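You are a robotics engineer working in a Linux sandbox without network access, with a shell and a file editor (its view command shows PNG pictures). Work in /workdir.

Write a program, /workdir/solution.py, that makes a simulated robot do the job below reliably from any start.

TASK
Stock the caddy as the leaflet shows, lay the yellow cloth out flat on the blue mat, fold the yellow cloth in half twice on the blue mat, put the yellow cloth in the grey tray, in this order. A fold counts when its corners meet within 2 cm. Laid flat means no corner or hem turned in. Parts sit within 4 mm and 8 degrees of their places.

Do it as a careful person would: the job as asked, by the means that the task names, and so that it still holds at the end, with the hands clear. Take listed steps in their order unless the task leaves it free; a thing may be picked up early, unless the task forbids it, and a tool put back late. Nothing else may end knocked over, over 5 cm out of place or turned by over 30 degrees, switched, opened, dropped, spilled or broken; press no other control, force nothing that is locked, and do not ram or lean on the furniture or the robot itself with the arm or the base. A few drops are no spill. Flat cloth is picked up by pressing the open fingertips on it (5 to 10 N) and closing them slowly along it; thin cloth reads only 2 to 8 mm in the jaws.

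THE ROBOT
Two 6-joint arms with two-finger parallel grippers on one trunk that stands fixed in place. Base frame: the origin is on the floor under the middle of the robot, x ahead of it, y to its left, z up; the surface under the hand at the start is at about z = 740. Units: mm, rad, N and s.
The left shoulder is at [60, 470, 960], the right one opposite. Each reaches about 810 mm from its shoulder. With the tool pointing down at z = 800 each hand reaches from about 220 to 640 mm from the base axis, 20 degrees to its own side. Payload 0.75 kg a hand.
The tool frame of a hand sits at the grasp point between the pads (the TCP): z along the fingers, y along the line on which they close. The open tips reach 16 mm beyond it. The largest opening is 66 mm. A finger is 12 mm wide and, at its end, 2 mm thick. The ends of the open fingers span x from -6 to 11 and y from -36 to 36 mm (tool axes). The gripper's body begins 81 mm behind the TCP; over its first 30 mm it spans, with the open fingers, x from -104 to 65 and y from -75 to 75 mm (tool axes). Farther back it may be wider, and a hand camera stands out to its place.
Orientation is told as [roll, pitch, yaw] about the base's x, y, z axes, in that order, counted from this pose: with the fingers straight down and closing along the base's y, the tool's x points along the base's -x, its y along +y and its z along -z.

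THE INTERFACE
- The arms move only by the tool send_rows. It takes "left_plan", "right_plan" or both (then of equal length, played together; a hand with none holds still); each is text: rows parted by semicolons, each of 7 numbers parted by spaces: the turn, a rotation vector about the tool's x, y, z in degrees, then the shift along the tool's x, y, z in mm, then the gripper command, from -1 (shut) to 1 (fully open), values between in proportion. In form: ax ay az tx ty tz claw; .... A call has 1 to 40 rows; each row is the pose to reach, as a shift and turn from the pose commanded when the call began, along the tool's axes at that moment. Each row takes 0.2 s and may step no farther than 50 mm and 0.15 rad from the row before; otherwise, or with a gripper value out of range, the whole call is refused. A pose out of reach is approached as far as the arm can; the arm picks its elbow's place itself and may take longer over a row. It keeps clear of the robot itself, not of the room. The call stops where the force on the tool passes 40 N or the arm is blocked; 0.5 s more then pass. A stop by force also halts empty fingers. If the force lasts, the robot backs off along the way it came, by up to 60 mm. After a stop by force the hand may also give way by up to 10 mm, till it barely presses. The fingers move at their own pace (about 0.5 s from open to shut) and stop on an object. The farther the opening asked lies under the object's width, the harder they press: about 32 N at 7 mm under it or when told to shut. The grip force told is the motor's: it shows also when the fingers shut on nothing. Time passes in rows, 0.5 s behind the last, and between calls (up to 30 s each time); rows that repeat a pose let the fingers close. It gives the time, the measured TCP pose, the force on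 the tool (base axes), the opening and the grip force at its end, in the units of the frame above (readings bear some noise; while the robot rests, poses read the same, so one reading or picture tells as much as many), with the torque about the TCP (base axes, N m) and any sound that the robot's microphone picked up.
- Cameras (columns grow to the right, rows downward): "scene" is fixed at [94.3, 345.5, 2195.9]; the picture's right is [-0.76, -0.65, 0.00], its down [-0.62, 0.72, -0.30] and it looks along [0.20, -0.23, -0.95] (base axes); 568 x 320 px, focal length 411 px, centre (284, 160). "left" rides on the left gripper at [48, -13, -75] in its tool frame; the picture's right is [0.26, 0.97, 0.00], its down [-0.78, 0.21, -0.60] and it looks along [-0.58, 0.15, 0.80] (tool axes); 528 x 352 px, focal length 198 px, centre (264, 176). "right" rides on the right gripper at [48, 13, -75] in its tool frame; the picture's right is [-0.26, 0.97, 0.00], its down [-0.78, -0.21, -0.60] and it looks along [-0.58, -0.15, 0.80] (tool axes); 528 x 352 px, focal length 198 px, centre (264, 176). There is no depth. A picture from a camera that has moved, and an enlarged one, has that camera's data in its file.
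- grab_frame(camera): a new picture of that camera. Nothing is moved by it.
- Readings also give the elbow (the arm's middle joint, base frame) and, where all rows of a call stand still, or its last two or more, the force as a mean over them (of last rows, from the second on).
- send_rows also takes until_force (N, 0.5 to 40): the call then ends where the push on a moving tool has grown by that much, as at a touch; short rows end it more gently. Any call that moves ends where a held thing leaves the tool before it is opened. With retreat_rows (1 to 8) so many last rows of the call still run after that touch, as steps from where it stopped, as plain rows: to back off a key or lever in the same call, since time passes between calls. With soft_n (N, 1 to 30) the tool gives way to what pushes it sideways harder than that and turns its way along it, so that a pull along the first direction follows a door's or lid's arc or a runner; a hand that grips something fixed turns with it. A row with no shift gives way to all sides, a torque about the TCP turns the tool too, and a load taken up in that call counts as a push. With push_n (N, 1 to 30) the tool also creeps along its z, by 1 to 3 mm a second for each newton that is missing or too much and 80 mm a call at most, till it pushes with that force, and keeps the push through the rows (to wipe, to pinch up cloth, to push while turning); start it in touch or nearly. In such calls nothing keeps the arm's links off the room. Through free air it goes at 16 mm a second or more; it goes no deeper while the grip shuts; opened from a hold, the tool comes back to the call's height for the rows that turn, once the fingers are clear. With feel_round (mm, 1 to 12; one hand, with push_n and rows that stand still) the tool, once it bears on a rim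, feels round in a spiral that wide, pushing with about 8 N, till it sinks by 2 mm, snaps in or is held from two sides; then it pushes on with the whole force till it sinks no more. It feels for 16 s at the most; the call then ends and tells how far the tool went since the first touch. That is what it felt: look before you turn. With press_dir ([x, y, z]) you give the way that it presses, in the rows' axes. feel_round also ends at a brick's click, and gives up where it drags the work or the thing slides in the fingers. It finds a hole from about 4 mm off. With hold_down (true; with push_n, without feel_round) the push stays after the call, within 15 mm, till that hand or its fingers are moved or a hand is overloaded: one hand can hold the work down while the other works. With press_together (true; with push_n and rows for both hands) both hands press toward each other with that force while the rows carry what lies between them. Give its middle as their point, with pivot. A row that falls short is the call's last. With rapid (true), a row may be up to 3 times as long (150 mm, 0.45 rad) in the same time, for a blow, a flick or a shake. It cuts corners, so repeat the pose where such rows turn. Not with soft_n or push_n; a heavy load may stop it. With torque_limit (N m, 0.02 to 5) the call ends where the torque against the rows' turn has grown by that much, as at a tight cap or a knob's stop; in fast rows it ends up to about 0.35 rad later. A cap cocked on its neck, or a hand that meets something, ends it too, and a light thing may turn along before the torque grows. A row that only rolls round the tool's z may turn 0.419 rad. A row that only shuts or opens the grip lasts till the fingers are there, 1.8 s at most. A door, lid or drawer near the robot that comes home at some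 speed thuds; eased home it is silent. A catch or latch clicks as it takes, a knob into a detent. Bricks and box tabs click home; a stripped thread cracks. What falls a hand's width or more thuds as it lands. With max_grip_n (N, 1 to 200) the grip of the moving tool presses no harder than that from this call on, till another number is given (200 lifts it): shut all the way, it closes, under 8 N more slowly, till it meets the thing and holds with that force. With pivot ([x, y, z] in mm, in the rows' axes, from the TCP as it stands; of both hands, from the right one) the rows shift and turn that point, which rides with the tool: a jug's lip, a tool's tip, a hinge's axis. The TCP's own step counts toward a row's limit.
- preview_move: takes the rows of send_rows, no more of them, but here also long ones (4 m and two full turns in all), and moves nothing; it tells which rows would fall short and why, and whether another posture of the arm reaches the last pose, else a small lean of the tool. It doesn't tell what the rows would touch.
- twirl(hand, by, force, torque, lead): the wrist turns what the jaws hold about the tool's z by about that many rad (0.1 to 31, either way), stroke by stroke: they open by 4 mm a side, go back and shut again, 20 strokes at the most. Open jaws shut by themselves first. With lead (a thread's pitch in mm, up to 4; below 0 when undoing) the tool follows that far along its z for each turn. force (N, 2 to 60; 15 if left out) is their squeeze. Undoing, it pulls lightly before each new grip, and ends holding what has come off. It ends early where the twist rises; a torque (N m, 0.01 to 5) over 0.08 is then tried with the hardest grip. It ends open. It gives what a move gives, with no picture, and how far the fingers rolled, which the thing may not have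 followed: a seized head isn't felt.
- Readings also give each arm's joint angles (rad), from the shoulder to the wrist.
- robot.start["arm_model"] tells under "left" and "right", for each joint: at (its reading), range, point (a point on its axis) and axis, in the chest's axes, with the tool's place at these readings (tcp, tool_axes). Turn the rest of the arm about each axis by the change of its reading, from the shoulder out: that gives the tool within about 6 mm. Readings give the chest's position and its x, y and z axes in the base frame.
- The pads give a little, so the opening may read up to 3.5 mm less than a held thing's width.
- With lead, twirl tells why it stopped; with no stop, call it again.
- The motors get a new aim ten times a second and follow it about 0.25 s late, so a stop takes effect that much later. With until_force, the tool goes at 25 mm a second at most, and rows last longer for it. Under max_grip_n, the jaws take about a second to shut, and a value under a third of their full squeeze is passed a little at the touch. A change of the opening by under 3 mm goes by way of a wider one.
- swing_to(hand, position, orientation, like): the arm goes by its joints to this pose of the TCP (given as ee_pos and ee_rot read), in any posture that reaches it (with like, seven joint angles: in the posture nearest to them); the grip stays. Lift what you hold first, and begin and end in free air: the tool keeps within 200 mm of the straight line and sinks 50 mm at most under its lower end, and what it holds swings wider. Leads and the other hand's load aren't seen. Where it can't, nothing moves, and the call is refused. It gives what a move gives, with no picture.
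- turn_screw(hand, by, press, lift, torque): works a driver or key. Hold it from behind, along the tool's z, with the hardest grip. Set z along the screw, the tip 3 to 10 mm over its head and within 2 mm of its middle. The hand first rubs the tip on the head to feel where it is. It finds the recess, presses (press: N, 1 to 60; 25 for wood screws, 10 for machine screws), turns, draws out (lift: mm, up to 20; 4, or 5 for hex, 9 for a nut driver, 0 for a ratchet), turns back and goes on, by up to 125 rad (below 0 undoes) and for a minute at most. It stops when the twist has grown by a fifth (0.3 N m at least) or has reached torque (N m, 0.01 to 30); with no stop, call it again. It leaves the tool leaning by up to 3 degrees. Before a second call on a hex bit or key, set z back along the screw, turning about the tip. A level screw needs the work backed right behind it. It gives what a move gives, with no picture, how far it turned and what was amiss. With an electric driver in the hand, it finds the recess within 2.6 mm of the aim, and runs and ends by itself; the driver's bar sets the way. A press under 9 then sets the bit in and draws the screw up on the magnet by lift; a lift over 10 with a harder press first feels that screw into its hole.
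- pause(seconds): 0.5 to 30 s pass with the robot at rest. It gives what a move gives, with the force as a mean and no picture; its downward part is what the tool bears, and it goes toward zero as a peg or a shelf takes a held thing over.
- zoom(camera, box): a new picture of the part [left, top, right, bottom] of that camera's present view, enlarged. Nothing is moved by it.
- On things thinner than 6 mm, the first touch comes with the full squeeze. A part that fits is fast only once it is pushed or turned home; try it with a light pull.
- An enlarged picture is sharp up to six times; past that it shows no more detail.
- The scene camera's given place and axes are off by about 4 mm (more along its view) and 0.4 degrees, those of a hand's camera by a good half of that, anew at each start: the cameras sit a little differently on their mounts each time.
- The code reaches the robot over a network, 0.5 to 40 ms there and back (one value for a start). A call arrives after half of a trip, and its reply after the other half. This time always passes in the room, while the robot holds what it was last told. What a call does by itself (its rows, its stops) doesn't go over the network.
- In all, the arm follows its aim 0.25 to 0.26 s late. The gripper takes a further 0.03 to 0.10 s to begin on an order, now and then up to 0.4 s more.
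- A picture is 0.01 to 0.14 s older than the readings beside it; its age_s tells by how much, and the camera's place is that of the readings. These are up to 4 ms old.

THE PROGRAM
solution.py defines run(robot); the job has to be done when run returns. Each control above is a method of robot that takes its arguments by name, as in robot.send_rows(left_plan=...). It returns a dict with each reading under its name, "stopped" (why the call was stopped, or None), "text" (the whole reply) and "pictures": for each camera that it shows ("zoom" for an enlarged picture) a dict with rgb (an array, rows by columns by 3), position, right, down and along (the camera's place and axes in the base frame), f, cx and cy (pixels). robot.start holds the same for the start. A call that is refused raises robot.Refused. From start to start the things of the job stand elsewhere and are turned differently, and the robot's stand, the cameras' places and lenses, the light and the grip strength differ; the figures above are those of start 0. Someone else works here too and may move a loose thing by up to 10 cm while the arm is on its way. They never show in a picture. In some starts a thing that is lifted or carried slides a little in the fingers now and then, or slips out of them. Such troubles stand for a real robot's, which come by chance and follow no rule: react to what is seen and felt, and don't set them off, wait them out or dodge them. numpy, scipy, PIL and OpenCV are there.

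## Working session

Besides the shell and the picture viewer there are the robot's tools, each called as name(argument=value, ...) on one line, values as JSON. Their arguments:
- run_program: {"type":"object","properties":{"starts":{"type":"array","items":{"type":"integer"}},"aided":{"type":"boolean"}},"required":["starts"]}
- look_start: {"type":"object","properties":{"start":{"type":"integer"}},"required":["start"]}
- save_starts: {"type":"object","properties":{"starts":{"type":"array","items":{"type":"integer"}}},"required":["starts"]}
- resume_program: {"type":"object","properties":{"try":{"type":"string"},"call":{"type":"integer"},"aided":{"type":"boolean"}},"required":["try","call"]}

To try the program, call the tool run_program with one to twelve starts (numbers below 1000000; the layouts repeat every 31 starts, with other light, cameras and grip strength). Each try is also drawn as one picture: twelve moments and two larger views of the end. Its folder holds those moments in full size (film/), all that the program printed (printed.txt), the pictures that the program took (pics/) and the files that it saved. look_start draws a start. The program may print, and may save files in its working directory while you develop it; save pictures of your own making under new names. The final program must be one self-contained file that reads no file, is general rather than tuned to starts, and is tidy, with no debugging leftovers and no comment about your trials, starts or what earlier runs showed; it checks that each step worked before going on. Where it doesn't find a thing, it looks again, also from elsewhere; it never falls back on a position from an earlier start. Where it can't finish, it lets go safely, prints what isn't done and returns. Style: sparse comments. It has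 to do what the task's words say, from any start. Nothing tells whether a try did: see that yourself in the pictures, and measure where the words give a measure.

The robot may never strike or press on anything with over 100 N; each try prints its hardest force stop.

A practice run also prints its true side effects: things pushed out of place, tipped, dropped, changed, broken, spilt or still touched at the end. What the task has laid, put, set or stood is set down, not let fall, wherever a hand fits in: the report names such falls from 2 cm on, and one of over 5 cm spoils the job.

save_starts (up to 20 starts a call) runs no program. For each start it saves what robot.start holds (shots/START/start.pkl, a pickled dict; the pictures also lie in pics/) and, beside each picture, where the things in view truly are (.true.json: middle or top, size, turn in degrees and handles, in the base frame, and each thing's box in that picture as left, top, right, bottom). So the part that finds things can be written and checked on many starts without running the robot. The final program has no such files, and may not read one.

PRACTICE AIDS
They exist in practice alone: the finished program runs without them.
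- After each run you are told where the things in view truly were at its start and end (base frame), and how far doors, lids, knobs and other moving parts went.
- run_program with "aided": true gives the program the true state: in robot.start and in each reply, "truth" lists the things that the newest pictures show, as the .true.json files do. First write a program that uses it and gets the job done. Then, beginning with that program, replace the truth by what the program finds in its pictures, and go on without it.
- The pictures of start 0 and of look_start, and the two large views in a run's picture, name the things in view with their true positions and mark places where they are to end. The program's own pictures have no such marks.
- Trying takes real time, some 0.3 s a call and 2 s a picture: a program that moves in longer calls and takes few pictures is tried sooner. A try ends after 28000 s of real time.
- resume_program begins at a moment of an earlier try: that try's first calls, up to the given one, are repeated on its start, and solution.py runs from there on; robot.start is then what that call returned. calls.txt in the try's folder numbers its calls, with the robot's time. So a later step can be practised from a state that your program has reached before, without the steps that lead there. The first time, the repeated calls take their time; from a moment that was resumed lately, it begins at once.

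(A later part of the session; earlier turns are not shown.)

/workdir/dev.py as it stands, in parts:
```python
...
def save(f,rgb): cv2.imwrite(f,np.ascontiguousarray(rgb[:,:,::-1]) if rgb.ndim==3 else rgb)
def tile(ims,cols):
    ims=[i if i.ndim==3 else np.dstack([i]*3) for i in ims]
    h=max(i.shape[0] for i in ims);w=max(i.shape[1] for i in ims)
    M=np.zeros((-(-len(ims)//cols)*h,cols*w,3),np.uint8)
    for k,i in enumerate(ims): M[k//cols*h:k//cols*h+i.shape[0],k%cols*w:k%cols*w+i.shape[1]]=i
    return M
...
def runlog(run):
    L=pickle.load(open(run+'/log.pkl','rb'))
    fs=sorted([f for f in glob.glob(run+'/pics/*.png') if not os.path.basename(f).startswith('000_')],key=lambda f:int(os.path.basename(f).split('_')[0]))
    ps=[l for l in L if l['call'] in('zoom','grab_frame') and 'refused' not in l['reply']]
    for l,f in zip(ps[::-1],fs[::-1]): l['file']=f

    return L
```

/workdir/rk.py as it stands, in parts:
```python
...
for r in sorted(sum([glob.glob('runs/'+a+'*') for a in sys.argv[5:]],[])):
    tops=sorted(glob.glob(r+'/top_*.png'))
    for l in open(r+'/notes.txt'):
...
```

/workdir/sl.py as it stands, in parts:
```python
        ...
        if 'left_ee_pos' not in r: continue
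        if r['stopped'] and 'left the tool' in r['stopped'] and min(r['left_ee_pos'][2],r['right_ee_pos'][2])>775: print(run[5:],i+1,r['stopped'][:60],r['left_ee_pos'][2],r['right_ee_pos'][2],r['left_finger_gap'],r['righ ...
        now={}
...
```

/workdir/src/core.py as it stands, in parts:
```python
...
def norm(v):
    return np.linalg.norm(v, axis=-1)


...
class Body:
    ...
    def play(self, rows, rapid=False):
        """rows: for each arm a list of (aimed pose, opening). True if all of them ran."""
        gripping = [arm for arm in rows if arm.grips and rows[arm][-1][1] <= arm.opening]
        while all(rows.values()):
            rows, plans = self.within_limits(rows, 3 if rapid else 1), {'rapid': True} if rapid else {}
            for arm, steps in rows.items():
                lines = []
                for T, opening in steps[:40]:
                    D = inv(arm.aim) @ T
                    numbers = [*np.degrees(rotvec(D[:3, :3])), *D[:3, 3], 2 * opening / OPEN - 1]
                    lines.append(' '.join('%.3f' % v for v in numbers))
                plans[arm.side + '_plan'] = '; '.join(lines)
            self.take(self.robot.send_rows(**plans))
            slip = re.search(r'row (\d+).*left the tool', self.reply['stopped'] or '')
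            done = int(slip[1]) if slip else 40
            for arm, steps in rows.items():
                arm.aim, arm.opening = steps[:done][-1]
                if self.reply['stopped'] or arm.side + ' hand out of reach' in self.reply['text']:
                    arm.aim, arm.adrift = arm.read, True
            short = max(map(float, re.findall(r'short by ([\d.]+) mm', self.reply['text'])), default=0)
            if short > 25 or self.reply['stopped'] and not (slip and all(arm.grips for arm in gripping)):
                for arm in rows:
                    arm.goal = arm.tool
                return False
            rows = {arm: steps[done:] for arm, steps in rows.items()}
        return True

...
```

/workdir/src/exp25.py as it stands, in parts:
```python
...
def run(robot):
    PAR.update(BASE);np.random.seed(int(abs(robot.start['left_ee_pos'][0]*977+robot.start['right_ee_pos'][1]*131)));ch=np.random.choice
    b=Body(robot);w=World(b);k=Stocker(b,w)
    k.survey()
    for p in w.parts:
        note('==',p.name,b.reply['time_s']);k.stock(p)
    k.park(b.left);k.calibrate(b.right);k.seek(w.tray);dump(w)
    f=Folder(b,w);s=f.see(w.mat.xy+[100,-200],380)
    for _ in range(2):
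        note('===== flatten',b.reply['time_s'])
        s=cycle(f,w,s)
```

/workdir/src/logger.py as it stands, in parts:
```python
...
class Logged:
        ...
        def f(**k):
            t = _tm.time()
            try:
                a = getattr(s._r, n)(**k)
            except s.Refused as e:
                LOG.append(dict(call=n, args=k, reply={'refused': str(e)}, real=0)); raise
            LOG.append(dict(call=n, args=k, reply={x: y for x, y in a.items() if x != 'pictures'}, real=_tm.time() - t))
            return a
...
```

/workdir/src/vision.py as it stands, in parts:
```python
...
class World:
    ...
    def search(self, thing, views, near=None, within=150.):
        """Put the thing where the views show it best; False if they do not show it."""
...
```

run_program(starts=[101,102,103,104,105,106,107,108,109,110,111,112], aided=true)

```text
start 101: the program ran to its end; ended at 582 s after 401 calls; force stops 8, the hardest at 40 N; side effects: none; picture: runs/090_start101/film.png
truly, at the start (base frame, mm): cleaning caddy middle [336.0, 476.0, 757.0], turned 92.0 degrees; alcohol dispenser middle [316.0, 318.0, 789.0], turned -122.0 degrees; flux remover can middle [595.0, 546.0, 802.0], turned 164.0 degrees; lacquer bottle middle [344.0, 171.0, 788.0], turned -24.0 degrees; swab tube middle [516.0, 437.0, 792.0], turned 65.0 degrees; flux bottle middle [462.0, 361.0, 790.0], turned 146.0 degrees; solder tube middle [607.0, 359.0, 780.0], turned -56.0 degrees; yellow cloth middle [603.0, -288.0, 756.0], its own corners [[571.0, -327.0, 741.0], [630.0, -373.0, 752.0], [687.0, -198.0, 741.0], [543.0, -255.0, 741.0]], 27% lying open; blue mat top [425.0, 60.0, 742.0], turned -90.0 degrees; clean tray top [358.0, -275.0,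 744.0], turned -90.0 degrees; grey tray middle [358.0, -275.0, 750.0], turned -90.0 degrees
truly, at the end (base frame, mm): cleaning caddy middle [336.0, 476.0, 757.0], turned 92.0 degrees; alcohol dispenser middle [312.0, 414.0, 794.0], turned -104.0 degrees; flux remover can middle [308.0, 482.0, 807.0], turned 99.0 degrees; lacquer bottle middle [305.0, 541.0, 791.0], turned -66.0 degrees; swab tube middle [375.0, 416.0, 797.0], turned 60.0 degrees; flux bottle middle [371.0, 484.0, 795.0], turned 164.0 degrees; solder tube middle [368.0, 543.0, 785.0], turned -46.0 degrees; yellow cloth middle [465.0, -46.0, 756.0], its own corners [[441.0, 63.0, 743.0], [449.0, -52.0, 767.0], [514.0, -110.0, 743.0], [464.0, -46.0, 761.0]], 24% lying open; blue mat top [425.0, 60.0, 742.0], turned -90.0 degrees; clean tray top [358.0, -275.0, 744.0], turned -90.0 degrees; grey tray middle [358.0, -275.0, 750.0], turned -90.0 degrees
<run_path>.Failed: the cloth could not be laid flat

start 102: the program ran to its end; ended at 670 s after 422 calls; force stops 1, the hardest at 40 N; side effects: none; picture: runs/090_start102/film.png
truly, at the start (base frame, mm): cleaning caddy middle [401.0, 291.0, 757.0], turned -92.0 degrees; alcohol dispenser middle [396.0, 68.0, 791.0], turned 51.0 degrees; flux remover can middle [572.0, 153.0, 804.0], turned -66.0 degrees; lacquer bottle middle [513.0, 280.0, 786.0], turned -71.0 degrees; swab tube middle [672.0, 216.0, 792.0], turned -172.0 degrees; flux bottle middle [628.0, 372.0, 790.0], turned 51.0 degrees; solder tube middle [305.0, 337.0, 780.0], turned -164.0 degrees; yellow cloth middle [645.0, -401.0, 755.0], its own corners [[603.0, -435.0, 741.0], [652.0, -484.0, 757.0], [743.0, -327.0, 741.0], [595.0, -361.0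, 741.0]], 28% lying open; blue mat top [475.0, -40.0, 742.0], turned -90.0 degrees; clean tray top [408.0, -375.0, 744.0], turned -90.0 degrees; grey tray middle [408.0, -375.0, 750.0], turned -90.0 degrees
truly, at the end (base frame, mm): cleaning caddy middle [402.0, 291.0, 757.0], turned -92.0 degrees; alcohol dispenser middle [430.0, 350.0, 794.0], turned 83.0 degrees; flux remover can middle [430.0, 284.0, 807.0], turned -106.0 degrees; lacquer bottle middle [428.0, 224.0, 791.0], turned -112.0 degrees; swab tube middle [367.0, 353.0, 797.0], turned -126.0 degrees; flux bottle middle [367.0, 284.0, 795.0], turned 59.0 degrees; solder tube middle [364.0, 226.0, 785.0], turned -174.0 degrees; yellow cloth middle [414.0, -382.0, 748.0], its own corners [[489.0, -325.0, 750.0], [489.0, -313.0, 745.0], [489.0, -310.0, 746.0], [372.0, -402.0, 750.0]], 26% lying open; blue mat top [475.0, -40.0, 742.0], turned -90.0 degrees; clean tray top [408.0, -375.0, 744.0], turned -90.0 degrees; grey tray middle [408.0, -375.0, 750.0], turned -90.0 degrees; leaflet middle [809.0, -51.0, 873.0], turned -92.0 degrees
<run_path>.Failed: the hands cannot get at the cloth

start 103: the program ran to its end; ended at 808 s after 516 calls; force stops 0; side effects: none; picture: runs/090_start103/film.png
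truly, at the start (base frame, mm): cleaning caddy middle [376.0, 188.0, 758.0], turned 84.0 degrees; alcohol dispenser middle [496.0, 259.0, 789.0], turned 85.0 degrees; flux remover can middle [465.0, 361.0, 802.0], turned -80.0 degrees; lacquer bottle middle [290.0, 352.0, 786.0], turned -48.0 degrees; swab tube middle [489.0, 48.0, 794.0], turned 156.0 degrees; flux bottle middle [532.0, 374.0, 790.0], turned 36.0 degrees; solder tube middle [670.0, 302.0, 780.0], turned 67.0 degrees; yellow cloth middle [617.0, -385.0, 755.0], its own corners [[570.0, -421.0, 740.0], [638.0, -447.0, 741.0], [705.0, -300.0, 741.0], [569.0, -328.0, 741.0]], 27% lying open; blue mat top [425.0, -40.0, 742.0], turned -90.0 degrees; clean tray top [358.0, -375.0, 744.0], turned -90.0 degrees; grey tray middle [358.0, -375.0, 750.0], turned -90.0 degrees
truly, at the end (base frame, mm): cleaning caddy middle [369.0, 153.0, 759.0], turned 76.0 degrees; alcohol dispenser middle [330.0, 101.0, 796.0], turned 55.0 degrees; flux remover can middle [344.0, 166.0, 809.0], turned -142.0 degrees; lacquer bottle middle [358.0, 224.0, 793.0], turned -167.0 degrees; swab tube middle [391.0, 85.0, 799.0], turned -180.0 degrees; flux bottle middle [405.0, 151.0, 797.0], turned 14.0 degrees; solder tube middle [418.0, 208.0, 787.0], turned -76.0 degrees; yellow cloth middle [361.0, -366.0, 748.0], its own corners [[425.0, -308.0, 763.0], [431.0, -302.0, 745.0], [432.0, -301.0, 748.0], [415.0, -298.0, 750.0]], 25% lying open; blue mat top [425.0, -40.0, 742.0], turned -90.0 degrees; clean tray top [358.0, -375.0, 744.0], turned -90.0 degrees; grey tray middle [358.0, -375.0, 750.0], turned -90.0 degrees
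<run_path>.Failed: the hands cannot get at the cloth

start 104: the program ran to its end; ended at 1081 s after 629 calls; force stops 1, the hardest at 40 N; side effects: none; picture: runs/090_start104/film.png
truly, at the start (base frame, mm): cleaning caddy middle [391.0, 364.0, 757.0], turned 171.0 degrees; alcohol dispenser middle [719.0, 277.0, 789.0], turned -162.0 degrees; flux remover can middle [537.0, 216.0, 802.0], turned 12.0 degrees; lacquer bottle middle [538.0, 428.0, 786.0], turned 158.0 degrees; swab tube middle [422.0, 209.0, 792.0], turned 158.0 degrees; flux bottle middle [644.0, 214.0, 790.0], turned 168.0 degrees; solder tube middle [545.0, 351.0, 780.0], turned 97.0 degrees; yellow cloth middle [622.0, -383.0, 756.0], its own corners [[563.0, -408.0, 741.0], [620.0, -468.0, 752.0], [736.0, -325.0, 741.0], [566.0, -347.0, 742.0]], 27% lying open; blue mat top [475.0, -40.0, 742.0], turned -90.0 degrees; clean tray top [408.0, -375.0, 744.0], turned -90.0 degrees; grey tray middle [408.0, -375.0, 750.0], turned -90.0 degrees
truly, at the end (base frame, mm): cleaning caddy middle [391.0, 364.0, 757.0], turned 171.0 degrees; alcohol dispenser middle [447.0, 328.0, 794.0], turned 139.0 degrees; flux remover can middle [381.0, 337.0, 807.0], turned 18.0 degrees; lacquer bottle middle [322.0, 346.0, 791.0], turned 153.0 degrees; swab tube middle [456.0, 392.0, 797.0], turned 119.0 degrees; flux bottle middle [390.0, 399.0, 795.0], turned 135.0 degrees; solder tube middle [332.0, 408.0, 785.0], turned 99.0 degrees; yellow cloth middle [420.0, -388.0, 750.0], its own corners [[431.0, -320.0, 748.0], [420.0, -320.0, 747.0], [501.0, -340.0, 753.0], [480.0, -328.0, 745.0]], 23% lying open; blue mat top [475.0, -40.0, 742.0], turned -90.0 degrees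; clean tray top [406.0, -382.0, 744.0], turned -90.0 degrees; grey tray middle [406.0, -382.0, 750.0], turned -90.0 degrees; leaflet middle [831.0, -35.0, 873.0], turned -90.0 degrees

start 105: the program ran to its end; ended at 1013 s after 614 calls; force stops 0; side effects: none; picture: runs/090_start105/film.png
truly, at the start (base frame, mm): cleaning caddy middle [408.0, 172.0, 759.0], turned 61.0 degrees; alcohol dispenser middle [322.0, 373.0, 789.0], turned -158.0 degrees; flux remover can middle [603.0, 479.0, 802.0], turned -138.0 degrees; lacquer bottle middle [726.0, 265.0, 786.0], turned 8.0 degrees; swab tube middle [688.0, 184.0, 792.0], turned -128.0 degrees; flux bottle middle [542.0, 197.0, 790.0], turned 88.0 degrees; solder tube middle [591.0, 240.0, 780.0], turned 151.0 degrees; yellow cloth middle [641.0, -370.0, 755.0], its own corners [[601.0, -399.0, 741.0], [667.0, -452.0, 753.0], [727.0, -295.0, 741.0], [582.0, -342.0, 746.0]], 28% lying open; blue mat top [475.0, -40.0, 742.0], turned -90.0 degrees; clean tray top [408.0, -375.0, 744.0], turned -90.0 degrees; grey tray middle [408.0, -375.0, 750.0], turned -90.0 degrees
truly, at the end (base frame, mm): cleaning caddy middle [410.0, 170.0, 759.0], turned 60.0 degrees; alcohol dispenser middle [358.0, 132.0, 796.0], turned 173.0 degrees; flux remover can middle [389.0, 191.0, 809.0], turned 136.0 degrees; lacquer bottle middle [419.0, 242.0, 792.0], turned -39.0 degrees; swab tube middle [413.0, 100.0, 800.0], turned -104.0 degrees; flux bottle middle [444.0, 159.0, 797.0], turned 63.0 degrees; solder tube middle [474.0, 210.0, 786.0], turned 143.0 degrees; yellow cloth middle [403.0, -382.0, 748.0], its own corners [[438.0, -299.0, 754.0], [436.0, -337.0, 746.0], [421.0, -308.0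, 749.0], [452.0, -310.0, 745.0]], 23% lying open; blue mat top [475.0, -40.0, 742.0], turned -90.0 degrees; clean tray top [408.0, -375.0, 744.0], turned -90.0 degrees; grey tray middle [408.0, -375.0, 750.0], turned -90.0 degrees
<run_path>.Failed: the hands cannot get at the cloth

start 106: the program ran to its end; ended at 678 s after 425 calls; force stops 1, the hardest at 40 N; side effects: none; picture: runs/090_start106/film.png
truly, at the start (base frame, mm): cleaning caddy middle [360.0, 319.0, 758.0], turned 120.0 degrees; alcohol dispenser middle [431.0, 597.0, 789.0], turned -103.0 degrees; flux remover can middle [525.0, 367.0, 802.0], turned 30.0 degrees; lacquer bottle middle [596.0, 516.0, 786.0], turned 160.0 degrees; swab tube middle [506.0, 296.0, 792.0], turned 72.0 degrees; flux bottle middle [621.0, 342.0, 790.0], turned 119.0 degrees; solder tube middle [465.0, 464.0, 780.0], turned 126.0 degrees; yellow cloth middle [608.0, -252.0, 756.0], its own corners [[563.0, -282.0, 741.0], [618.0, -332.0, 752.0], [685.0, -167.0, 741.0], [555.0, -216.0, 741.0]], 26% lying open; blue mat top [425.0, 60.0, 742.0], turned -90.0 degrees; clean tray top [358.0, -275.0, 744.0], turned -90.0 degrees; grey tray middle [358.0, -275.0, 750.0], turned -90.0 degrees
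truly, at the end (base frame, mm): cleaning caddy middle [360.0, 319.0, 758.0], turned 120.0 degrees; alcohol dispenser middle [369.0, 255.0, 796.0], turned -157.0 degrees; flux remover can middle [333.0, 312.0, 809.0], turned -33.0 degrees; lacquer bottle middle [304.0, 363.0, 792.0], turned 101.0 degrees; swab tube middle [422.0, 286.0, 799.0], turned 111.0 degrees; flux bottle middle [388.0, 343.0, 796.0], turned -129.0 degrees; solder tube middle [358.0, 394.0, 785.0], turned 157.0 degrees; yellow cloth middle [356.0, -267.0, 748.0], its own corners [[401.0, -207.0, 751.0], [423.0, -191.0, 748.0], [432.0, -198.0, 745.0], [411.0, -198.0, 745.0]], 27% lying open; blue mat top [425.0, 60.0, 742.0], turned -90.0 degrees; clean tray top [358.0, -275.0, 744.0], turned -90.0 degrees; grey tray middle [358.0, -275.0, 750.0], turned -90.0 degrees
<run_path>.Failed: the hands cannot get at the cloth

start 107: the program ran to its end; ended at 961 s after 531 calls; force stops 2, the hardest at 40 N; side effects: none; picture: runs/090_start107/film.png
truly, at the start (base frame, mm): cleaning caddy middle [335.0, 417.0, 757.0], turned 80.0 degrees; alcohol dispenser middle [383.0, 232.0, 789.0], turned -150.0 degrees; flux remover can middle [557.0, 330.0, 802.0], turned -53.0 degrees; lacquer bottle middle [452.0, 410.0, 786.0], turned -99.0 degrees; swab tube middle [566.0, 34.0, 794.0], turned 178.0 degrees; flux bottle middle [463.0, 266.0, 790.0], turned -80.0 degrees; solder tube middle [603.0, 207.0, 780.0], turned -58.0 degrees; yellow cloth middle [613.0, -383.0, 758.0], its own corners [[576.0, -414.0, 741.0], [634.0, -458.0, 743.0], [700.0, -308.0, 741.0], [555.0, -353.0, 746.0]], 27% lying open; blue mat top [425.0, -40.0, 742.0], turned -90.0 degrees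; clean tray top [358.0, -375.0, 744.0], turned -90.0 degrees; grey tray middle [358.0, -375.0, 750.0], turned -90.0 degrees
truly, at the end (base frame, mm): cleaning caddy middle [336.0, 417.0, 757.0], turned 80.0 degrees; alcohol dispenser middle [300.0, 363.0, 794.0], turned -137.0 degrees; flux remover can middle [310.0, 428.0, 807.0], turned -107.0 degrees; lacquer bottle middle [321.0, 487.0, 791.0], turned 168.0 degrees; swab tube middle [362.0, 351.0, 797.0], turned 47.0 degrees; flux bottle middle [372.0, 418.0, 795.0], turned -62.0 degrees; yellow cloth middle [421.0, -23.0, 751.0], its own corners [[306.0, 111.0, 764.0], [505.0, 73.0, 752.0], [512.0, -155.0, 755.0], [304.0, -113.0, 748.0]], 61% lying open; blue mat top [425.0, -40.0, 742.0], turned -90.0 degrees; clean tray top [358.0, -375.0, 744.0], turned -90.0 degrees; grey tray middle [358.0, -375.0, 750.0], turned -90.0 degrees
<run_path>.Failed: the cloth could not be laid flat

start 108: the program ran to its end; ended at 938 s after 541 calls; force stops 0; side effects: none; picture: runs/090_start108/film.png
truly, at the start (base frame, mm): cleaning caddy middle [358.0, 317.0, 757.0], turned -68.0 degrees; alcohol dispenser middle [389.0, 488.0, 789.0], turned 31.0 degrees; flux remover can middle [523.0, 178.0, 804.0], turned -161.0 degrees; lacquer bottle middle [506.0, 268.0, 786.0], turned -18.0 degrees; swab tube middle [640.0, 334.0, 792.0], turned -123.0 degrees; flux bottle middle [454.0, 598.0, 790.0], turned 30.0 degrees; solder tube middle [484.0, 328.0, 780.0], turned -32.0 degrees; yellow cloth middle [599.0, -329.0, 757.0], its own corners [[559.0, -354.0, 740.0], [624.0, -394.0, 754.0], [691.0, -233.0, 741.0], [550.0, -306.0, 744.0]], 22% lying open; blue mat top [425.0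, 10.0, 742.0], turned -90.0 degrees; clean tray top [358.0, -325.0, 744.0], turned -90.0 degrees; grey tray middle [358.0, -325.0, 750.0], turned -90.0 degrees
truly, at the end (base frame, mm): cleaning caddy middle [358.0, 316.0, 757.0], turned -68.0 degrees; alcohol dispenser middle [361.0, 382.0, 794.0], turned 12.0 degrees; flux remover can middle [387.0, 321.0, 807.0], turned -168.0 degrees; lacquer bottle middle [410.0, 265.0, 791.0], turned 126.0 degrees; swab tube middle [303.0, 358.0, 797.0], turned -119.0 degrees; flux bottle middle [329.0, 296.0, 795.0], turned 37.0 degrees; solder tube middle [351.0, 242.0, 785.0], turned 23.0 degrees; yellow cloth middle [364.0, -320.0, 747.0], its own corners [[422.0, -243.0, 745.0], [427.0, -251.0, 745.0], [421.0, -258.0, 759.0], [418.0, -242.0, 745.0]], 27% lying open; blue mat top [425.0, 10.0, 742.0], turned -90.0 degrees; clean tray top [358.0, -325.0, 744.0], turned -90.0 degrees; grey tray middle [358.0, -325.0, 750.0], turned -90.0 degrees; leaflet middle [790.0, 4.0, 873.0], turned -84.0 degrees
<run_path>.Failed: the hands cannot get at the cloth

start 109: the program ran to its end; ended at 1525 s after 815 calls; force stops 1, the hardest at 40 N; side effects: none; picture: runs/090_start109/film.png
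truly, at the start (base frame, mm): cleaning caddy middle [317.0, 251.0, 757.0], turned -75.0 degrees; alcohol dispenser middle [565.0, 259.0, 789.0], turned 25.0 degrees; flux remover can middle [462.0, 382.0, 802.0], turned -111.0 degrees; lacquer bottle middle [647.0, 182.0, 786.0], turned -179.0 degrees; swab tube middle [506.0, 176.0, 792.0], turned -67.0 degrees; flux bottle middle [435.0, 220.0, 790.0], turned 11.0 degrees; solder tube middle [576.0, 348.0, 780.0], turned 5.0 degrees; yellow cloth middle [633.0, -447.0, 753.0], its own corners [[576.0, -455.0, 740.0], [606.0, -524.0, 748.0], [757.0, -414.0, 741.0], [594.0, -411.0, 744.0]], 27% lying open; blue mat top [425.0, -90.0, 742.0], turned -90.0 degrees; clean tray top [358.0, -425.0, 744.0], turned -90.0 degrees; grey tray middle [358.0, -425.0, 750.0], turned -90.0 degrees
truly, at the end (base frame, mm): cleaning caddy middle [317.0, 251.0, 757.0], turned -75.0 degrees; alcohol dispenser middle [326.0, 315.0, 794.0], turned 18.0 degrees; flux remover can middle [347.0, 252.0, 807.0], turned -151.0 degrees; lacquer bottle middle [361.0, 193.0, 791.0], turned -76.0 degrees; swab tube middle [267.0, 299.0, 797.0], turned -43.0 degrees; flux bottle middle [285.0, 234.0, 795.0], turned 28.0 degrees; solder tube middle [302.0, 177.0, 785.0], turned 22.0 degrees; yellow cloth middle [431.0, -85.0, 744.0], its own corners [[291.0, 57.0, 743.0], [289.0, -221.0, 746.0], [570.0, -229.0, 744.0], [557.0, 38.0, 750.0]], 97% lying open; blue mat top [425.0, -90.0, 742.0], turned -90.0 degrees; clean tray top [358.0, -425.0, 744.0], turned -90.0 degrees; grey tray middle [358.0, -425.0, 750.0], turned -90.0 degrees
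<run_path>.Failed: the cloth could not be laid flat

start 110: the program ran to its end; ended at 964 s after 539 calls; force stops 0; side effects: none; picture: runs/090_start110/film.png
truly, at the start (base frame, mm): cleaning caddy middle [357.0, 138.0, 758.0], turned -87.0 degrees; alcohol dispenser middle [517.0, 249.0, 789.0], turned 45.0 degrees; flux remover can middle [506.0, 17.0, 804.0], turned -148.0 degrees; lacquer bottle middle [538.0, 156.0, 786.0], turned 132.0 degrees; swab tube middle [593.0, 377.0, 792.0], turned -51.0 degrees; flux bottle middle [653.0, 171.0, 790.0], turned 33.0 degrees; solder tube middle [446.0, 397.0, 780.0], turned -171.0 degrees; yellow cloth middle [620.0, -470.0, 755.0], its own corners [[562.0, -480.0, 741.0], [601.0, -548.0, 754.0], [741.0, -442.0, 741.0], [598.0, -423.0, 741.0]], 26% lying open; blue mat top [425.0, -90.0, 742.0], turned -90.0 degrees; clean tray top [358.0, -425.0, 744.0], turned -90.0 degrees; grey tray middle [358.0, -425.0, 750.0], turned -90.0 degrees
truly, at the end (base frame, mm): cleaning caddy middle [357.0, 137.0, 758.0], turned -87.0 degrees; alcohol dispenser middle [381.0, 199.0, 795.0], turned 30.0 degrees; flux remover can middle [385.0, 132.0, 809.0], turned -178.0 degrees; lacquer bottle middle [389.0, 74.0, 793.0], turned -110.0 degrees; swab tube middle [318.0, 196.0, 798.0], turned -58.0 degrees; flux bottle middle [323.0, 129.0, 797.0], turned 97.0 degrees; solder tube middle [326.0, 70.0, 788.0], turned 113.0 degrees; yellow cloth middle [421.0, -114.0, 743.0], its own corners [[290.0, 35.0, 743.0], [273.0, -245.0, 746.0], [555.0, -264.0, 745.0], [545.0, 1.0, 751.0]], 99% lying open; blue mat top [425.0, -90.0, 742.0], turned -90.0 degrees; clean tray top [358.0, -425.0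, 744.0], turned -90.0 degrees; grey tray middle [358.0, -425.0, 750.0], turned -90.0 degrees
<run_path>.Failed: the cloth could not be laid flat

start 111: the program ran to its end; ended at 713 s after 476 calls; force stops 3, the hardest at 56 N; side effects: none; picture: runs/090_start111/film.png
truly, at the start (base frame, mm): cleaning caddy middle [408.0, 450.0, 757.0], turned -71.0 degrees; alcohol dispenser middle [630.0, 524.0, 789.0], turned -150.0 degrees; flux remover can middle [704.0, 310.0, 802.0], turned -93.0 degrees; lacquer bottle middle [317.0, 261.0, 786.0], turned 11.0 degrees; swab tube middle [417.0, 99.0, 794.0], turned -24.0 degrees; flux bottle middle [531.0, 101.0, 792.0], turned -18.0 degrees; solder tube middle [769.0, 362.0, 780.0], turned -66.0 degrees; yellow cloth middle [599.0, -357.0, 756.0], its own corners [[552.0, -399.0, 740.0], [623.0, -437.0, 750.0], [680.0, -252.0, 741.0], [542.0, -348.0, 746.0]], 27% lying open; blue mat top [425.0, 10.0, 742.0], turned -90.0 degrees; clean tray top [358.0, -325.0, 744.0], turned -90.0 degrees; grey tray middle [358.0, -325.0, 750.0], turned -90.0 degrees
truly, at the end (base frame, mm): cleaning caddy middle [408.0, 450.0, 757.0], turned -71.0 degrees; flux remover can middle [437.0, 453.0, 807.0], turned -111.0 degrees; lacquer bottle middle [456.0, 396.0, 791.0], turned 146.0 degrees; flux bottle middle [378.0, 432.0, 795.0], turned 43.0 degrees; solder tube middle [397.0, 376.0, 785.0], turned -73.0 degrees; yellow cloth middle [351.0, -340.0, 748.0], its own corners [[381.0, -262.0, 758.0], [312.0, -416.0, 767.0], [414.0, -249.0, 746.0], [426.0, -258.0, 769.0]], 32% lying open; blue mat top [425.0, 10.0, 742.0], turned -90.0 degrees; clean tray top [358.0, -325.0, 744.0],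 turned -90.0 degrees; grey tray middle [358.0, -325.0, 750.0], turned -90.0 degrees; leaflet middle [739.0, 45.0, 873.0], turned -89.0 degrees
<run_path>.Failed: the hands cannot get at the cloth

start 112: the program ran to its end; ended at 588 s after 382 calls; force stops 0; side effects: none; picture: runs/090_start112/film.png
truly, at the start (base frame, mm): cleaning caddy middle [357.0, 193.0, 758.0], turned -90.0 degrees; alcohol dispenser middle [500.0, 233.0, 789.0], turned 21.0 degrees; flux remover can middle [635.0, 296.0, 802.0], turned -80.0 degrees; lacquer bottle middle [515.0, 157.0, 786.0], turned -180.0 degrees; swab tube middle [470.0, 350.0, 792.0], turned -146.0 degrees; flux bottle middle [602.0, 183.0, 790.0], turned -152.0 degrees; solder tube middle [331.0, 401.0, 780.0], turned 126.0 degrees; yellow cloth middle [579.0, -457.0, 755.0], its own corners [[561.0, -506.0, 741.0], [599.0, -540.0, 755.0], [650.0, -356.0, 741.0], [531.0, -438.0, 741.0]], 26% lying open; blue mat top [425.0, -90.0, 742.0], turned -90.0 degrees; clean tray top [358.0, -425.0, 744.0], turned -90.0 degrees; grey tray middle [358.0, -425.0, 750.0], turned -90.0 degrees
truly, at the end (base frame, mm): cleaning caddy middle [358.0, 191.0, 758.0], turned -89.0 degrees; alcohol dispenser middle [383.0, 252.0, 794.0], turned 30.0 degrees; flux remover can middle [387.0, 184.0, 809.0], turned -134.0 degrees; lacquer bottle middle [386.0, 126.0, 793.0], turned -57.0 degrees; swab tube middle [321.0, 250.0, 797.0], turned -155.0 degrees; flux bottle middle [324.0, 183.0, 796.0], turned -111.0 degrees; solder tube middle [324.0, 125.0, 787.0], turned 147.0 degrees; yellow cloth middle [361.0, -425.0, 749.0], its own corners [[421.0, -362.0, 760.0], [421.0, -361.0, 748.0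], [423.0, -356.0, 745.0], [422.0, -362.0, 758.0]], 24% lying open; blue mat top [425.0, -90.0, 742.0], turned -90.0 degrees; clean tray top [358.0, -425.0, 744.0], turned -90.0 degrees; grey tray middle [358.0, -425.0, 750.0], turned -90.0 degrees
<run_path>.Failed: the hands cannot get at the cloth
```

```bash
cd /workdir; python3 dg.py 090 f | sed 's/ PUT_DOWN//g'; python3 dg.py 090 12; grep -h "GLOBAL\|SLIPPED" runs/090*/notes.txt
```

```text
101  > MISSED tip hemn MISSED chord hemn STOPPED chord STOPPED MISSED tip STOPPED tip STOPPED tip STOPPED tip STOPPED tip STOPPED
102  > tip chord hemn r19[1 0 1 6] hem r17[0 7 0 0] hem r-2[3 2 4 1] |flat |fold1 66/66 |str1 69/69 |fold2 273/273 STOPPED |fold2 147/147 |str2 147/147 |tray 149/149 |str3 149/149 >
103  > tip chord hemn r24[1 8 13 10] hem r11[7 9 3 14] stroke r14[7 2 3 4] hem r3[9 6 4 5] stroke r4[6 6 4 5] |flat |fold1 28/28 |str1 18/13 |fold2 20/16 |tray 20/17 |str3 20/17 >
104  > tip chord MISSED hemn r21[1 2 7 5] hem r-1[6 1 5 9] stroke r-1[5 1 5 7] |flat |fold1 54/53 |fold2 278/278 MISSED |fold2 278/278 MISSED |fold2 285/285 |tray 268/266 |str3 259/259 > tip tip MISSED hemn hemn r17[2 3 2 7] hem r7[5 3 4 1] |flat |fold1 65/64 |str1 69/68 |fold2 278/278 STOPPED |fold2 75/74 |str2 78/77 |tray 84/83 |str3 84/83
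105  > tip chord hemn r25[8 4 3 7] hem r21[12 7 9 1] hem r19[4 3 10 5] stroke r18[7 3 5 4] hem r29[4 5 3 1] hem r11[3 6 0 7] stroke r11[3 6 1 2] hem r3[3 10 2 7] stroke r4[2 12 1 5] |flat |fold1 51/48 |fold2 41/41 |str2 42/41 |tray 39/38 |str3 39/38 >
106  > tip chord hemn r40[1 11 1 9] hem r0[7 8 11 5] hem r24[5 5 3 2] STOPPED hem r-1[8 6 6 2] stroke r-1[9 7 6 2] |flat |fold1 16/14 |fold2 30/30 |tray 27/27 |str3 27/27 >
107  > tip chord hemn r42[129 0 7 7] hem r7[7 12 6 1] stroke r6[6 10 5 1] hem r24[10 5 1 7] STOPPED hem r9[13 11 4 9] stroke r8[12 11 3 12] STOPPED hem r14[10 4 2 5] stroke r15[7 4 2 6] hem r35[2 11 5 4] hem r56[10 3 3 5] hem chord chord STOPPED hemn
108  > tip chord hemn r30[3 0 5 18] hem r18[6 13 3 5] stroke r19[6 12 2 5] hem r44[0 1 15 4] hem r17[1 13 3 13] stroke r16[2 13 4 5] hem r0[1 15 4 5] stroke r1[1 12 4 5] hem r0[6 6 8 8] stroke r2[7 6 5 6] |flat |fold1 27/27 |str1 25/18 |fold2 30/23 |str2 19/12 |tray 21/16 |str3 21/16 >
109  > tip chord hemn r35[6 4 4 10] hem STOPPED STOPPED hemn r29[1 7 17 21] hem STOPPED STOPPED tip chord hemn r18[2 0 9 7] stroke r13[1 3 7 7] hem r1[3 3 7 10] stroke r2[3 2 6 7] |flat |fold1 34/33 |str1 34/33 MISSED |fold2 277/277 MISSED |fold2 280/280 MISSED |fold2 277/277 |str2 276/276 MISSED |tray 276/276 |str3 276/276 > STOPPED MISSED hemn hemn chord tip chord chord hemn r30[0 2 20 2] hem r62[3 0 21 18] hemn r50[2 8 5 17] hem r21[4 0 7 6] hem r25[3 7 3 10] hem
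110  > tip chord MISSED chord hemn r44[4 1 3 5] hem r17[1 7 1 19] stroke r4[1 19 1 5] hem r19[4 2 3 0] hem r19[3 16 2 2] stroke r20[4 16 1 2] hem r50[2 2 1 0] hem r28[1 3 0 7] hem r0[16 3 4 1] stroke r0[14 3 4 0] hem r15[2 9 2 3] stroke r16[2 7 2 3] hem
111  > tip chord hemn r31[22 2 3 1] hem r2[8 13 1 14] stroke r2[4 6 1 7] |flat |fold1 36/36 |str1 38/38 STOPPED MISSED |fold2 277/277 MISSED |fold2 277/277 STOPPED |fold2 199/198 |tray 197/196 |str3 197/196 >
112  > tip chord hemn r14[1 10 16 6] stroke r11[0 7 17 4] hem r3[6 4 1 10] stroke r3[6 4 1 5] |flat |fold1 9/9 |fold2 14/6 |tray 14/6 |str3 14/6 >
102 F1 tip [[33, 55], [-14, 36]] 16,66,6 -4,36,34 > 15,64,2 -3,0,2 > 14,65,2 -1,-1,1 > Bz [1 1]
102 F2 tip [-32  23] drag [1 0] -101,101,9 2,10,9 > -101,102,7 3,9,8 > 3,-1,2 -102,102,8 3,8,7 >
103 F1 tip [[26, 41], [-5, 31]] 15,24,10 12,21,26 > 15,24,9 2,13,19 > 15,24,9 1,5,15 > Bz [6 1]
103 F2 tip [-29  14] drag [5 2] 4,16,8 0,7,20 > 5,16,8 -1,5,21 > 1,0,4 5,16,7 -1,5,20 >
104 F1 tip [[32, 33], [-23, 35]] 11,53,13 -20,8,50 > 10,54,8 -13,-20,1 > 6,53,9 -13,-22,1 > Bz [1 1]
104 F1 tip [[29, 42], [2, 25]] 11,70,17 23,53,10 > 7,65,13 15,51,12 > 5,64,15 14,51,13 > Bz [3 1]
104 F2 tip [-30  15] drag [9 4] 12,66,5 -2,-7,19 > 14,65,5 -4,-8,19 > 8,50,3 17,65,5 3,-8,12 >
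105 F1 tip [[33, 29], [-19, 34]] 48,7,21 -2,7,32 > 47,8,22 -4,5,32 > 47,8,19 -11,-6,26 > Bz [1 1]
105 F2 tip [-26  29] drag [ 2 -2] -15,23,2 12,18,22 > -14,24,2 17,15,17 > 16,27,4 -14,24,2 26,17,8 >
106 F1 tip [[27, 24], [-21, 30]] 10,1,18 -1,-16,6 > 9,-10,15 -1,-15,7 > 10,-10,15 -1,-14,9 > Bz [8 1]
106 F2 tip [-25  15] drag [ 3 -2] 13,-3,6 7,23,7 > 14,-6,2 11,22,4 > 1,-18,1 13,-8,2 12,22,3 >
108 F1 tip [[34, 29], [-15, 37]] 24,15,13 -15,12,16 > 24,15,13 -2,4,8 > 24,12,10 1,2,3 > Bz [5 1]
108 F2 tip [-25  28] drag [ 3 -2] 15,8,1 -9,12,21 > 18,5,1 -6,11,21 > 10,4,1 17,2,1 -5,10,20 >
109 F1 tip [[30, 17], [-27, 6]] 11,-21,1 5,-30,11 > 11,-20,1 4,-32,11 > 11,-22,1 4,-33,7 > Bz [1 1]
111 F1 tip [[20, 30], [-22, 33]] 9,-34,1 -10,-14,13 > 10,-35,1 -10,-16,13 > 11,-34,1 -10,-18,14 > Bz [6 2]
111 F2 tip [-13  43] drag [ -9 -15] 8,39,16 -109,166,21 > 9,39,15 -103,169,22 > -20,-11,13 13,40,14 -103,169,22 >
112 F1 tip [[25, 31], [-31, 34]] -6,-3,14 -9,4,8 > -5,-2,14 -8,3,7 > -8,-3,12 -7,3,5 > Bz [14  1]
112 F2 tip [-36  14] drag [12  4] -5,-1,17 -6,-4,15 > -4,-2,16 -4,-4,13 > -4,2,3 -2,-2,16 -3,-5,13 >
[61] GLOBAL 0.90
[112] SLIPPED time_s: 125.4
[131] SLIPPED time_s: 143.9
[34] GLOBAL 0.95
[32] GLOBAL 0.96
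```

```bash
cd /workdir
cat > tp.py <<'E'
# tp.py size cols regex runs... : top views at notes matching regex
from dev import *
import sys,re
S=int(sys.argv[1]);ims=[];H=int(os.environ.get('H',200))
for d in sorted(sum([glob.glob('runs/'+a+'*') for a in sys.argv[4:]],[])):
    T=sorted(int(f[-7:-4]) for f in glob.glob(d+'/top_*.png')+glob.glob(d+'/*/top_*.png'));prev=''
    for l in open(d+'/notes.txt'):
        if '] DO' in l: prev=l.split()[-1]
        if l[0]=='[' and re.search(sys.argv[3],prev+' '+l.split('] ',1)[-1]):
            c=max(t for t in T if t<=int(l[1:l.index(']')]));p=cv2.imread(glob.glob(d+'/**/top_%03d.png'%c,recursive=True)[0])[...,::-1]
            y=(p[...,0].astype(int)-p[...,2]>70)&(p[...,1]>110);v,u=[int(np.median(a)) for a in np.nonzero(y)];p=cv2.getRectSubPix(p.copy(),(2*H,2*H),(u,v))
            p=cv2.resize(p,(S,S),interpolation=cv2.INTER_AREA);cv2.putText(p,d.split('start')[1]+':%d'%c,(3,14),0,.45,(255,255,255),1);ims.append(p)
save('v/a.png',tile(ims,int(sys.argv[2])))
E
python3 tp.py 215 7 '^hem flaw' 090_start105 090_start107 090_start108 090_start110
```

```text
(no output)
```

View /workdir/v/a.png

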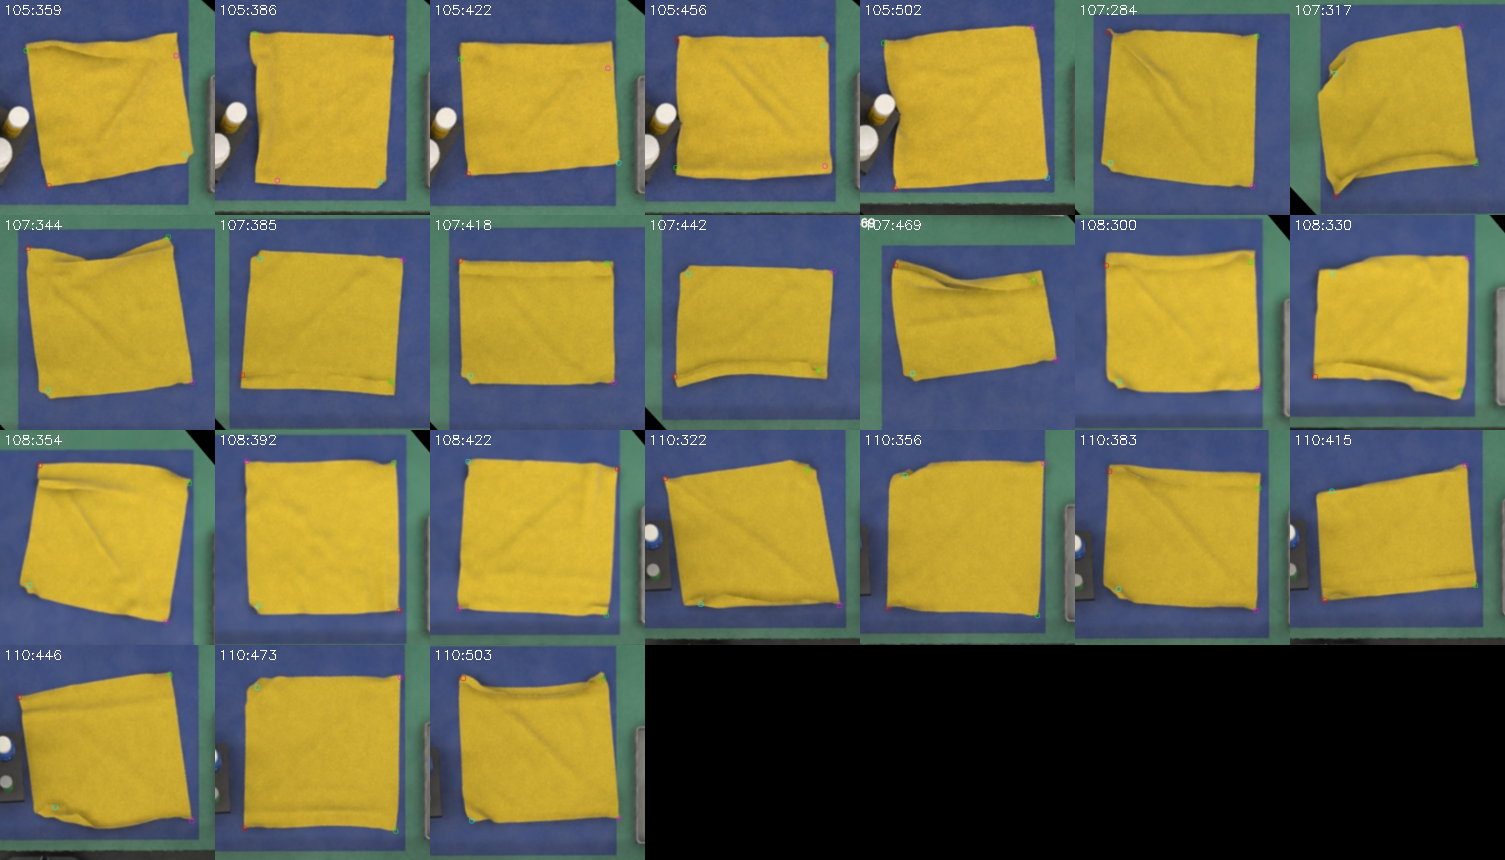

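```bash
cd /workdir && python3 tp.py 215 7 '^hemn flaw' 090_start10[2-8] 090_start11; cp v/a.png v/b.png; python3 tp.py 215 7 '^hem flaw' 089; python3 -c "
import cv2,numpy as np
cv2.imwrite('v/a.png',np.vstack([cv2.imread('v/b.png'),cv2.imread('v/a.png')]))"; python3 dg.py 089 f | sed 's/ PUT_DOWN//g'; python3 dg.py 089 1
```

```text
100 
76  > tipn chordn hemn r14[19 8 5 5] hemF r1[10 13 3 0] hem r-2[10 1 7 9] stroke r-1[7 1 5 2] |flat |fold1 9/6 PUT_BACK |fold2 280/280 MISSED |fold2 270/270 |fold2 21/16 |tray 22/18
77 
78  > tipn chordn hemn r13[4 2 4 10] hem r-1[10 1 3 7] stroke r0[4 1 3 5] |flat |fold1 19/19 |fold2 27/27 |tray 34/32
79  > tipn chordn hemn r3[0 4 4 8] hemF r1[4 8 4 6] stroke r0[3 5 4 6] |flat |fold1 19/19 |fold2 23/23 |tray 24/21
80 
81  > tipn chordn chordn hemn r32[12 12 9 1] hemF STOPPED r20[10 0 0 2] hemF r0[3 7 3 7] |flat |fold1 16/10 |fold2 18/15 |tray 25/23
95  > tipn chordn hemn r40[8 5 3 7] hem r32[8 4 4 2] hemF r0[12 4 2 14] stroke r-1[7 4 2 3] |flat |fold1 21/21 |fold2 26/11 |tray 24/20
96  > tipn hemn hemn r19[1 3 3 5] hem r0[3 2 2 7] |flat |fold1 5/4 PUT_BACK |fold2 278/278 PUT_BACK |fold2 275/275 |fold2 14/12 |tray 16/14
97  > tipn chordn hemn r44[2 1 13 14] hemF r2[4 2 8 5] stroke r2[3 3 3 7] |flat |fold1 9/8 |fold2 23/18 |tray 38/36
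98  > tipn chordn hemn r63[2 5 1 14] hemn r18[20 10 5 0] hem r10[18 6 2 2] hem r10[17 6 8 2] stroke r11[4 6 6 2] |flat |fold1 33/31 PUT_BACK |fold2 280/280 |fold2 29/29 |tray 30/30
99  > tipn chordn MISSED hemn r28[14 2 12 12] hemF r0[5 2 10 8] stroke r0[5 3 5 5] |flat |fold1 25/25 |fold2 31/31 |tray 55/53
76 F1 tip [[25, 23], [-17, 27]] 4,13,4 4,5,11 > 5,2,3 4,4,9 > 5,2,2 4,5,9 > Bz [1 2]
78 F1 tip [[13, 6], [-22, 27]] -12,-16,20 -1,9,6 > -16,-10,8 -4,-1,2 > -16,-10,5 -4,-3,3 > Bz [1 3]
79 F1 tip [[28, 28], [-27, 28]] 6,7,19 -5,22,6 > 6,5,17 -2,18,4 > 7,4,15 -2,19,3 > Bz [1 4]
81 F1 tip [[30, 29], [-17, 27]] 8,9,14 5,8,10 > 8,8,14 5,8,10 > 8,5,14 5,9,8 > Bz [1 1]
95 F1 tip [[26, 25], [-14, 12]] 15,9,2 10,1,19 > 16,12,2 9,3,7 > 16,13,2 6,8,1 > Bz [1 1]
96 F1 tip [[27, 26], [-22, 29]] 1,3,8 3,11,4 > 0,4,7 1,6,6 > 0,4,4 1,3,6 > Bz [4 2]
97 F1 tip [[27, 24], [-12, 23]] 4,3,10 2,-6,9 > 4,1,6 2,-7,6 > 4,2,4 3,-7,6 > Bz [2 1]
98 F1 tip [[24, 26], [-29, 31]] 6,1,4 -16,23,24 > 6,1,5 -15,24,22 > 3,-5,4 -17,26,13 > Bz [1 2]
99 F1 tip [[27, 18], [-24, 13]] 18,10,3 2,9,16 > 20,12,2 3,18,12 > 21,13,2 3,20,12 > Bz [1 1]
```

View /workdir/v/a.png

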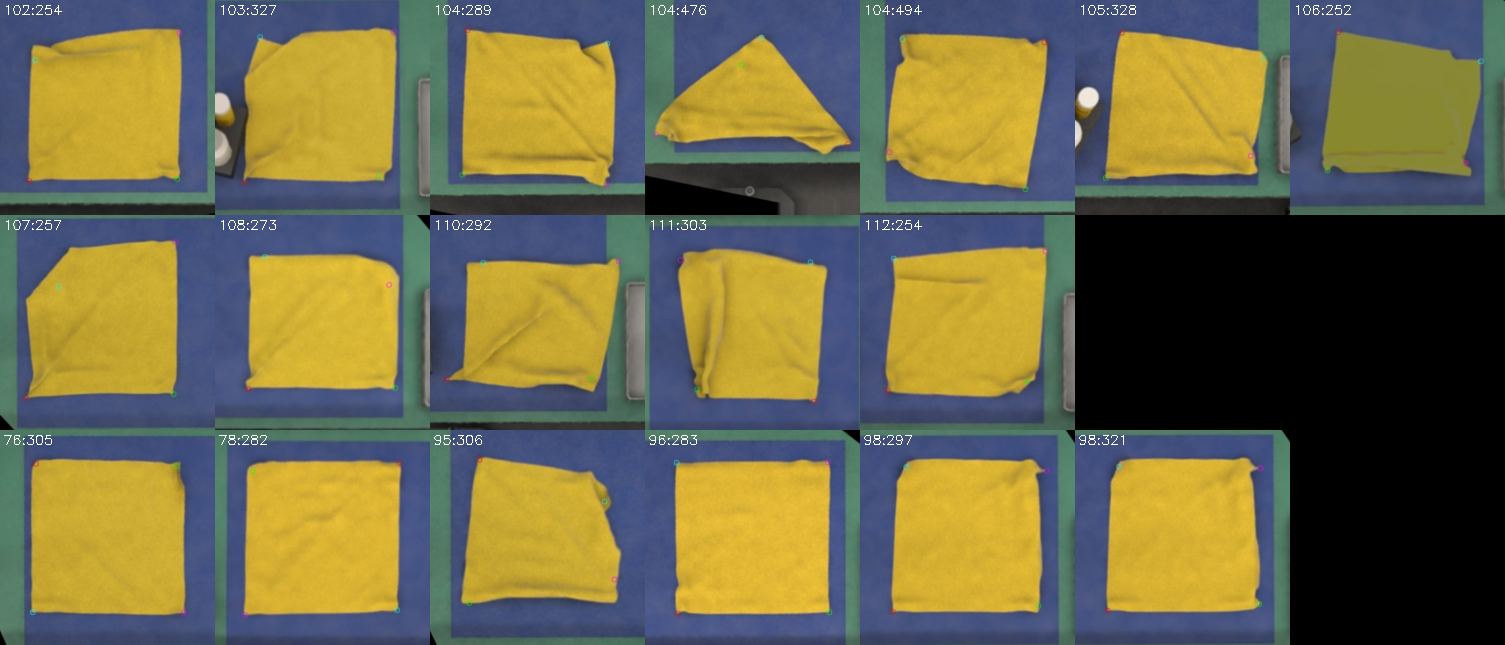

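```bash
cd /workdir && cat > st.py <<'E'
from dev import *
import sys,re
for d in sorted(glob.glob('runs/'+sys.argv[1]+'*')):
    L=runlog(d);N=[(int(l[1:l.index(']')]),l.split('] ',1)[1].strip()) for l in open(d+'/notes.txt') if re.match(r'\[\d+\] (DO|==)',l)];last={};cloth=False
    for i,l in enumerate(L):
        r=l['reply'];s=r.get('stopped') or r.get('refused');ph=' '.join(([n for c,n in N if c<=i] or [''])[-1].split()[:2]);cloth|='flatten' in ph
        if s and ('left the tool' not in s or len(sys.argv)>2):
            h='right' if 'right' in s else 'left';print(d.split('start')[1],i+1,ph,s[11:62],len(l['args'].get(h+'_plan','').split(';')),np.round(r.get(h+'_ee_pos',0)),r.get('left_finger_gap'),r.get('right_finger_gap'))
        for t in r.get('truth',[]):
            if t['name'] in('cleaning caddy','grey tray','leaflet'):
                c=np.array(t['centre']);p=last.get(t['name'],c);last[t['name']]=c
                if np.linalg.norm(c-p)>2.5: print(d.split('start')[1],i+1,ph,'MOVED',t['name'],c-p,np.round(r.get('left_ee_pos',0)),np.round(r.get('right_ee_pos',0)))
E
python3 st.py 090; grep -h STOPPED runs/090*/notes.txt | cut -c1-90 | grep -v force | head; python3 tp.py 215 7 'flaw' 090_start101
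```

```text
101 293 DO hemn row 4 (right hand): the force on the tool passed it 17 [ 522. -101.  784.] 2.0 2.0
101 299 DO hemn row 10 (right hand): the force on the tool passed i 19 [ 488. -130.  868.] 56.4 66.0
101 314 DO chord row 4 (right hand): the force on the tool passed it 15 [504. -97. 788.] 2.7 2.0
101 343 DO tip row 15 (left hand): the force on the tool passed it 24 [ 430.   31. 1022.] 3.1 56.1
101 357 DO tip row 3 (right hand): the force on the tool passed it 16 [500. -80. 759.] 55.8 2.7
101 370 DO tip row 3 (right hand): the force on the tool passed it 20 [496. -97. 759.] 55.8 2.4
101 383 DO tip row 3 (right hand): the force on the tool passed it 21 [ 498. -103.  767.] 55.8 2.7
101 396 DO tip row 4 (right hand): the force on the tool passed it 23 [ 495. -116.  777.] 55.8 2.4
102 369 ===== fold2 row 5 (left hand): the force on the tool passed its 10 [292.   9. 762.] 20.4 16.9
103 59 == flux MOVED cleaning caddy [-11. -37.   1.] [344. 195. 914.] [ 331. -636. 1031.]
103 95 == flux MOVED cleaning caddy [ 2. -2.  0.] [340. 159. 832.] [ 331. -636. 1030.]
103 318 DO hemn MOVED cleaning caddy [1. 5. 0.] [299.  34. 776.] [ 306. -194.  780.]
104 403 ===== tray MOVED grey tray [-2. -6.  0.] [331. 466. 988.] [ 466. -238.  763.]
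104 576 ===== fold2 row 6 (left hand): the force on the tool passed its 10 [296.   5. 762.] 13.5 13.9
106 311 DO hem row 4 (left hand): the force on the tool passed its 10 [286. 131. 760.] 21.8 18.7
107 324 DO hem row 4 (left hand): the force on the tool passed its 10 [286. 106. 758.] 18.2 18.5
107 516 DO chord row 6 (left hand): the force on the tool passed its 10 [462. 134. 757.] 15.0 12.2
109 547 ===== flatten row 2 (right hand): the force on the tool passed it 2 [293.   2. 762.] 1.6 0.0
111 397 ===== str1 row 1 (left hand): the arm was blocked (arm near th 1 [276. -17. 810.] 0.0 0.0
111 404 ===== fold2 row 27 (left hand): the arm was blocked (arm near t 27 [286.  17. 819.] 66.0 66.0
111 411 ===== fold2 row 1 (left hand): the arm was blocked (arm near th 1 [282. -18. 805.] 0.0 0.0
111 420 ===== fold2 row 3 (left hand): the arm was blocked (arm near th 24 [269. -20. 816.] 66.0 66.0
111 427 ===== fold2 row 5 (right hand): the force on the tool passed it 5 [ 294. -136.  758.] 49.0 49.5
111 428 ===== fold2 row 3 (right hand): the force on the tool passed it 3 [ 294. -136.  759.] 49.0 49.5
111 429 ===== fold2 row 3 (right hand): the force on the tool passed it 11 [ 291. -137.  758.] 38.0 38.2
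[365] STOPPED stopped in row 3 (right hand): the held thing left the tool; the commanded p
[278] STOPPED None time_s: 376.0
[279] STOPPED None time_s: 377.9
[320] STOPPED None time_s: 463.3
[321] STOPPED None time_s: 465.0
[395] STOPPED None
```

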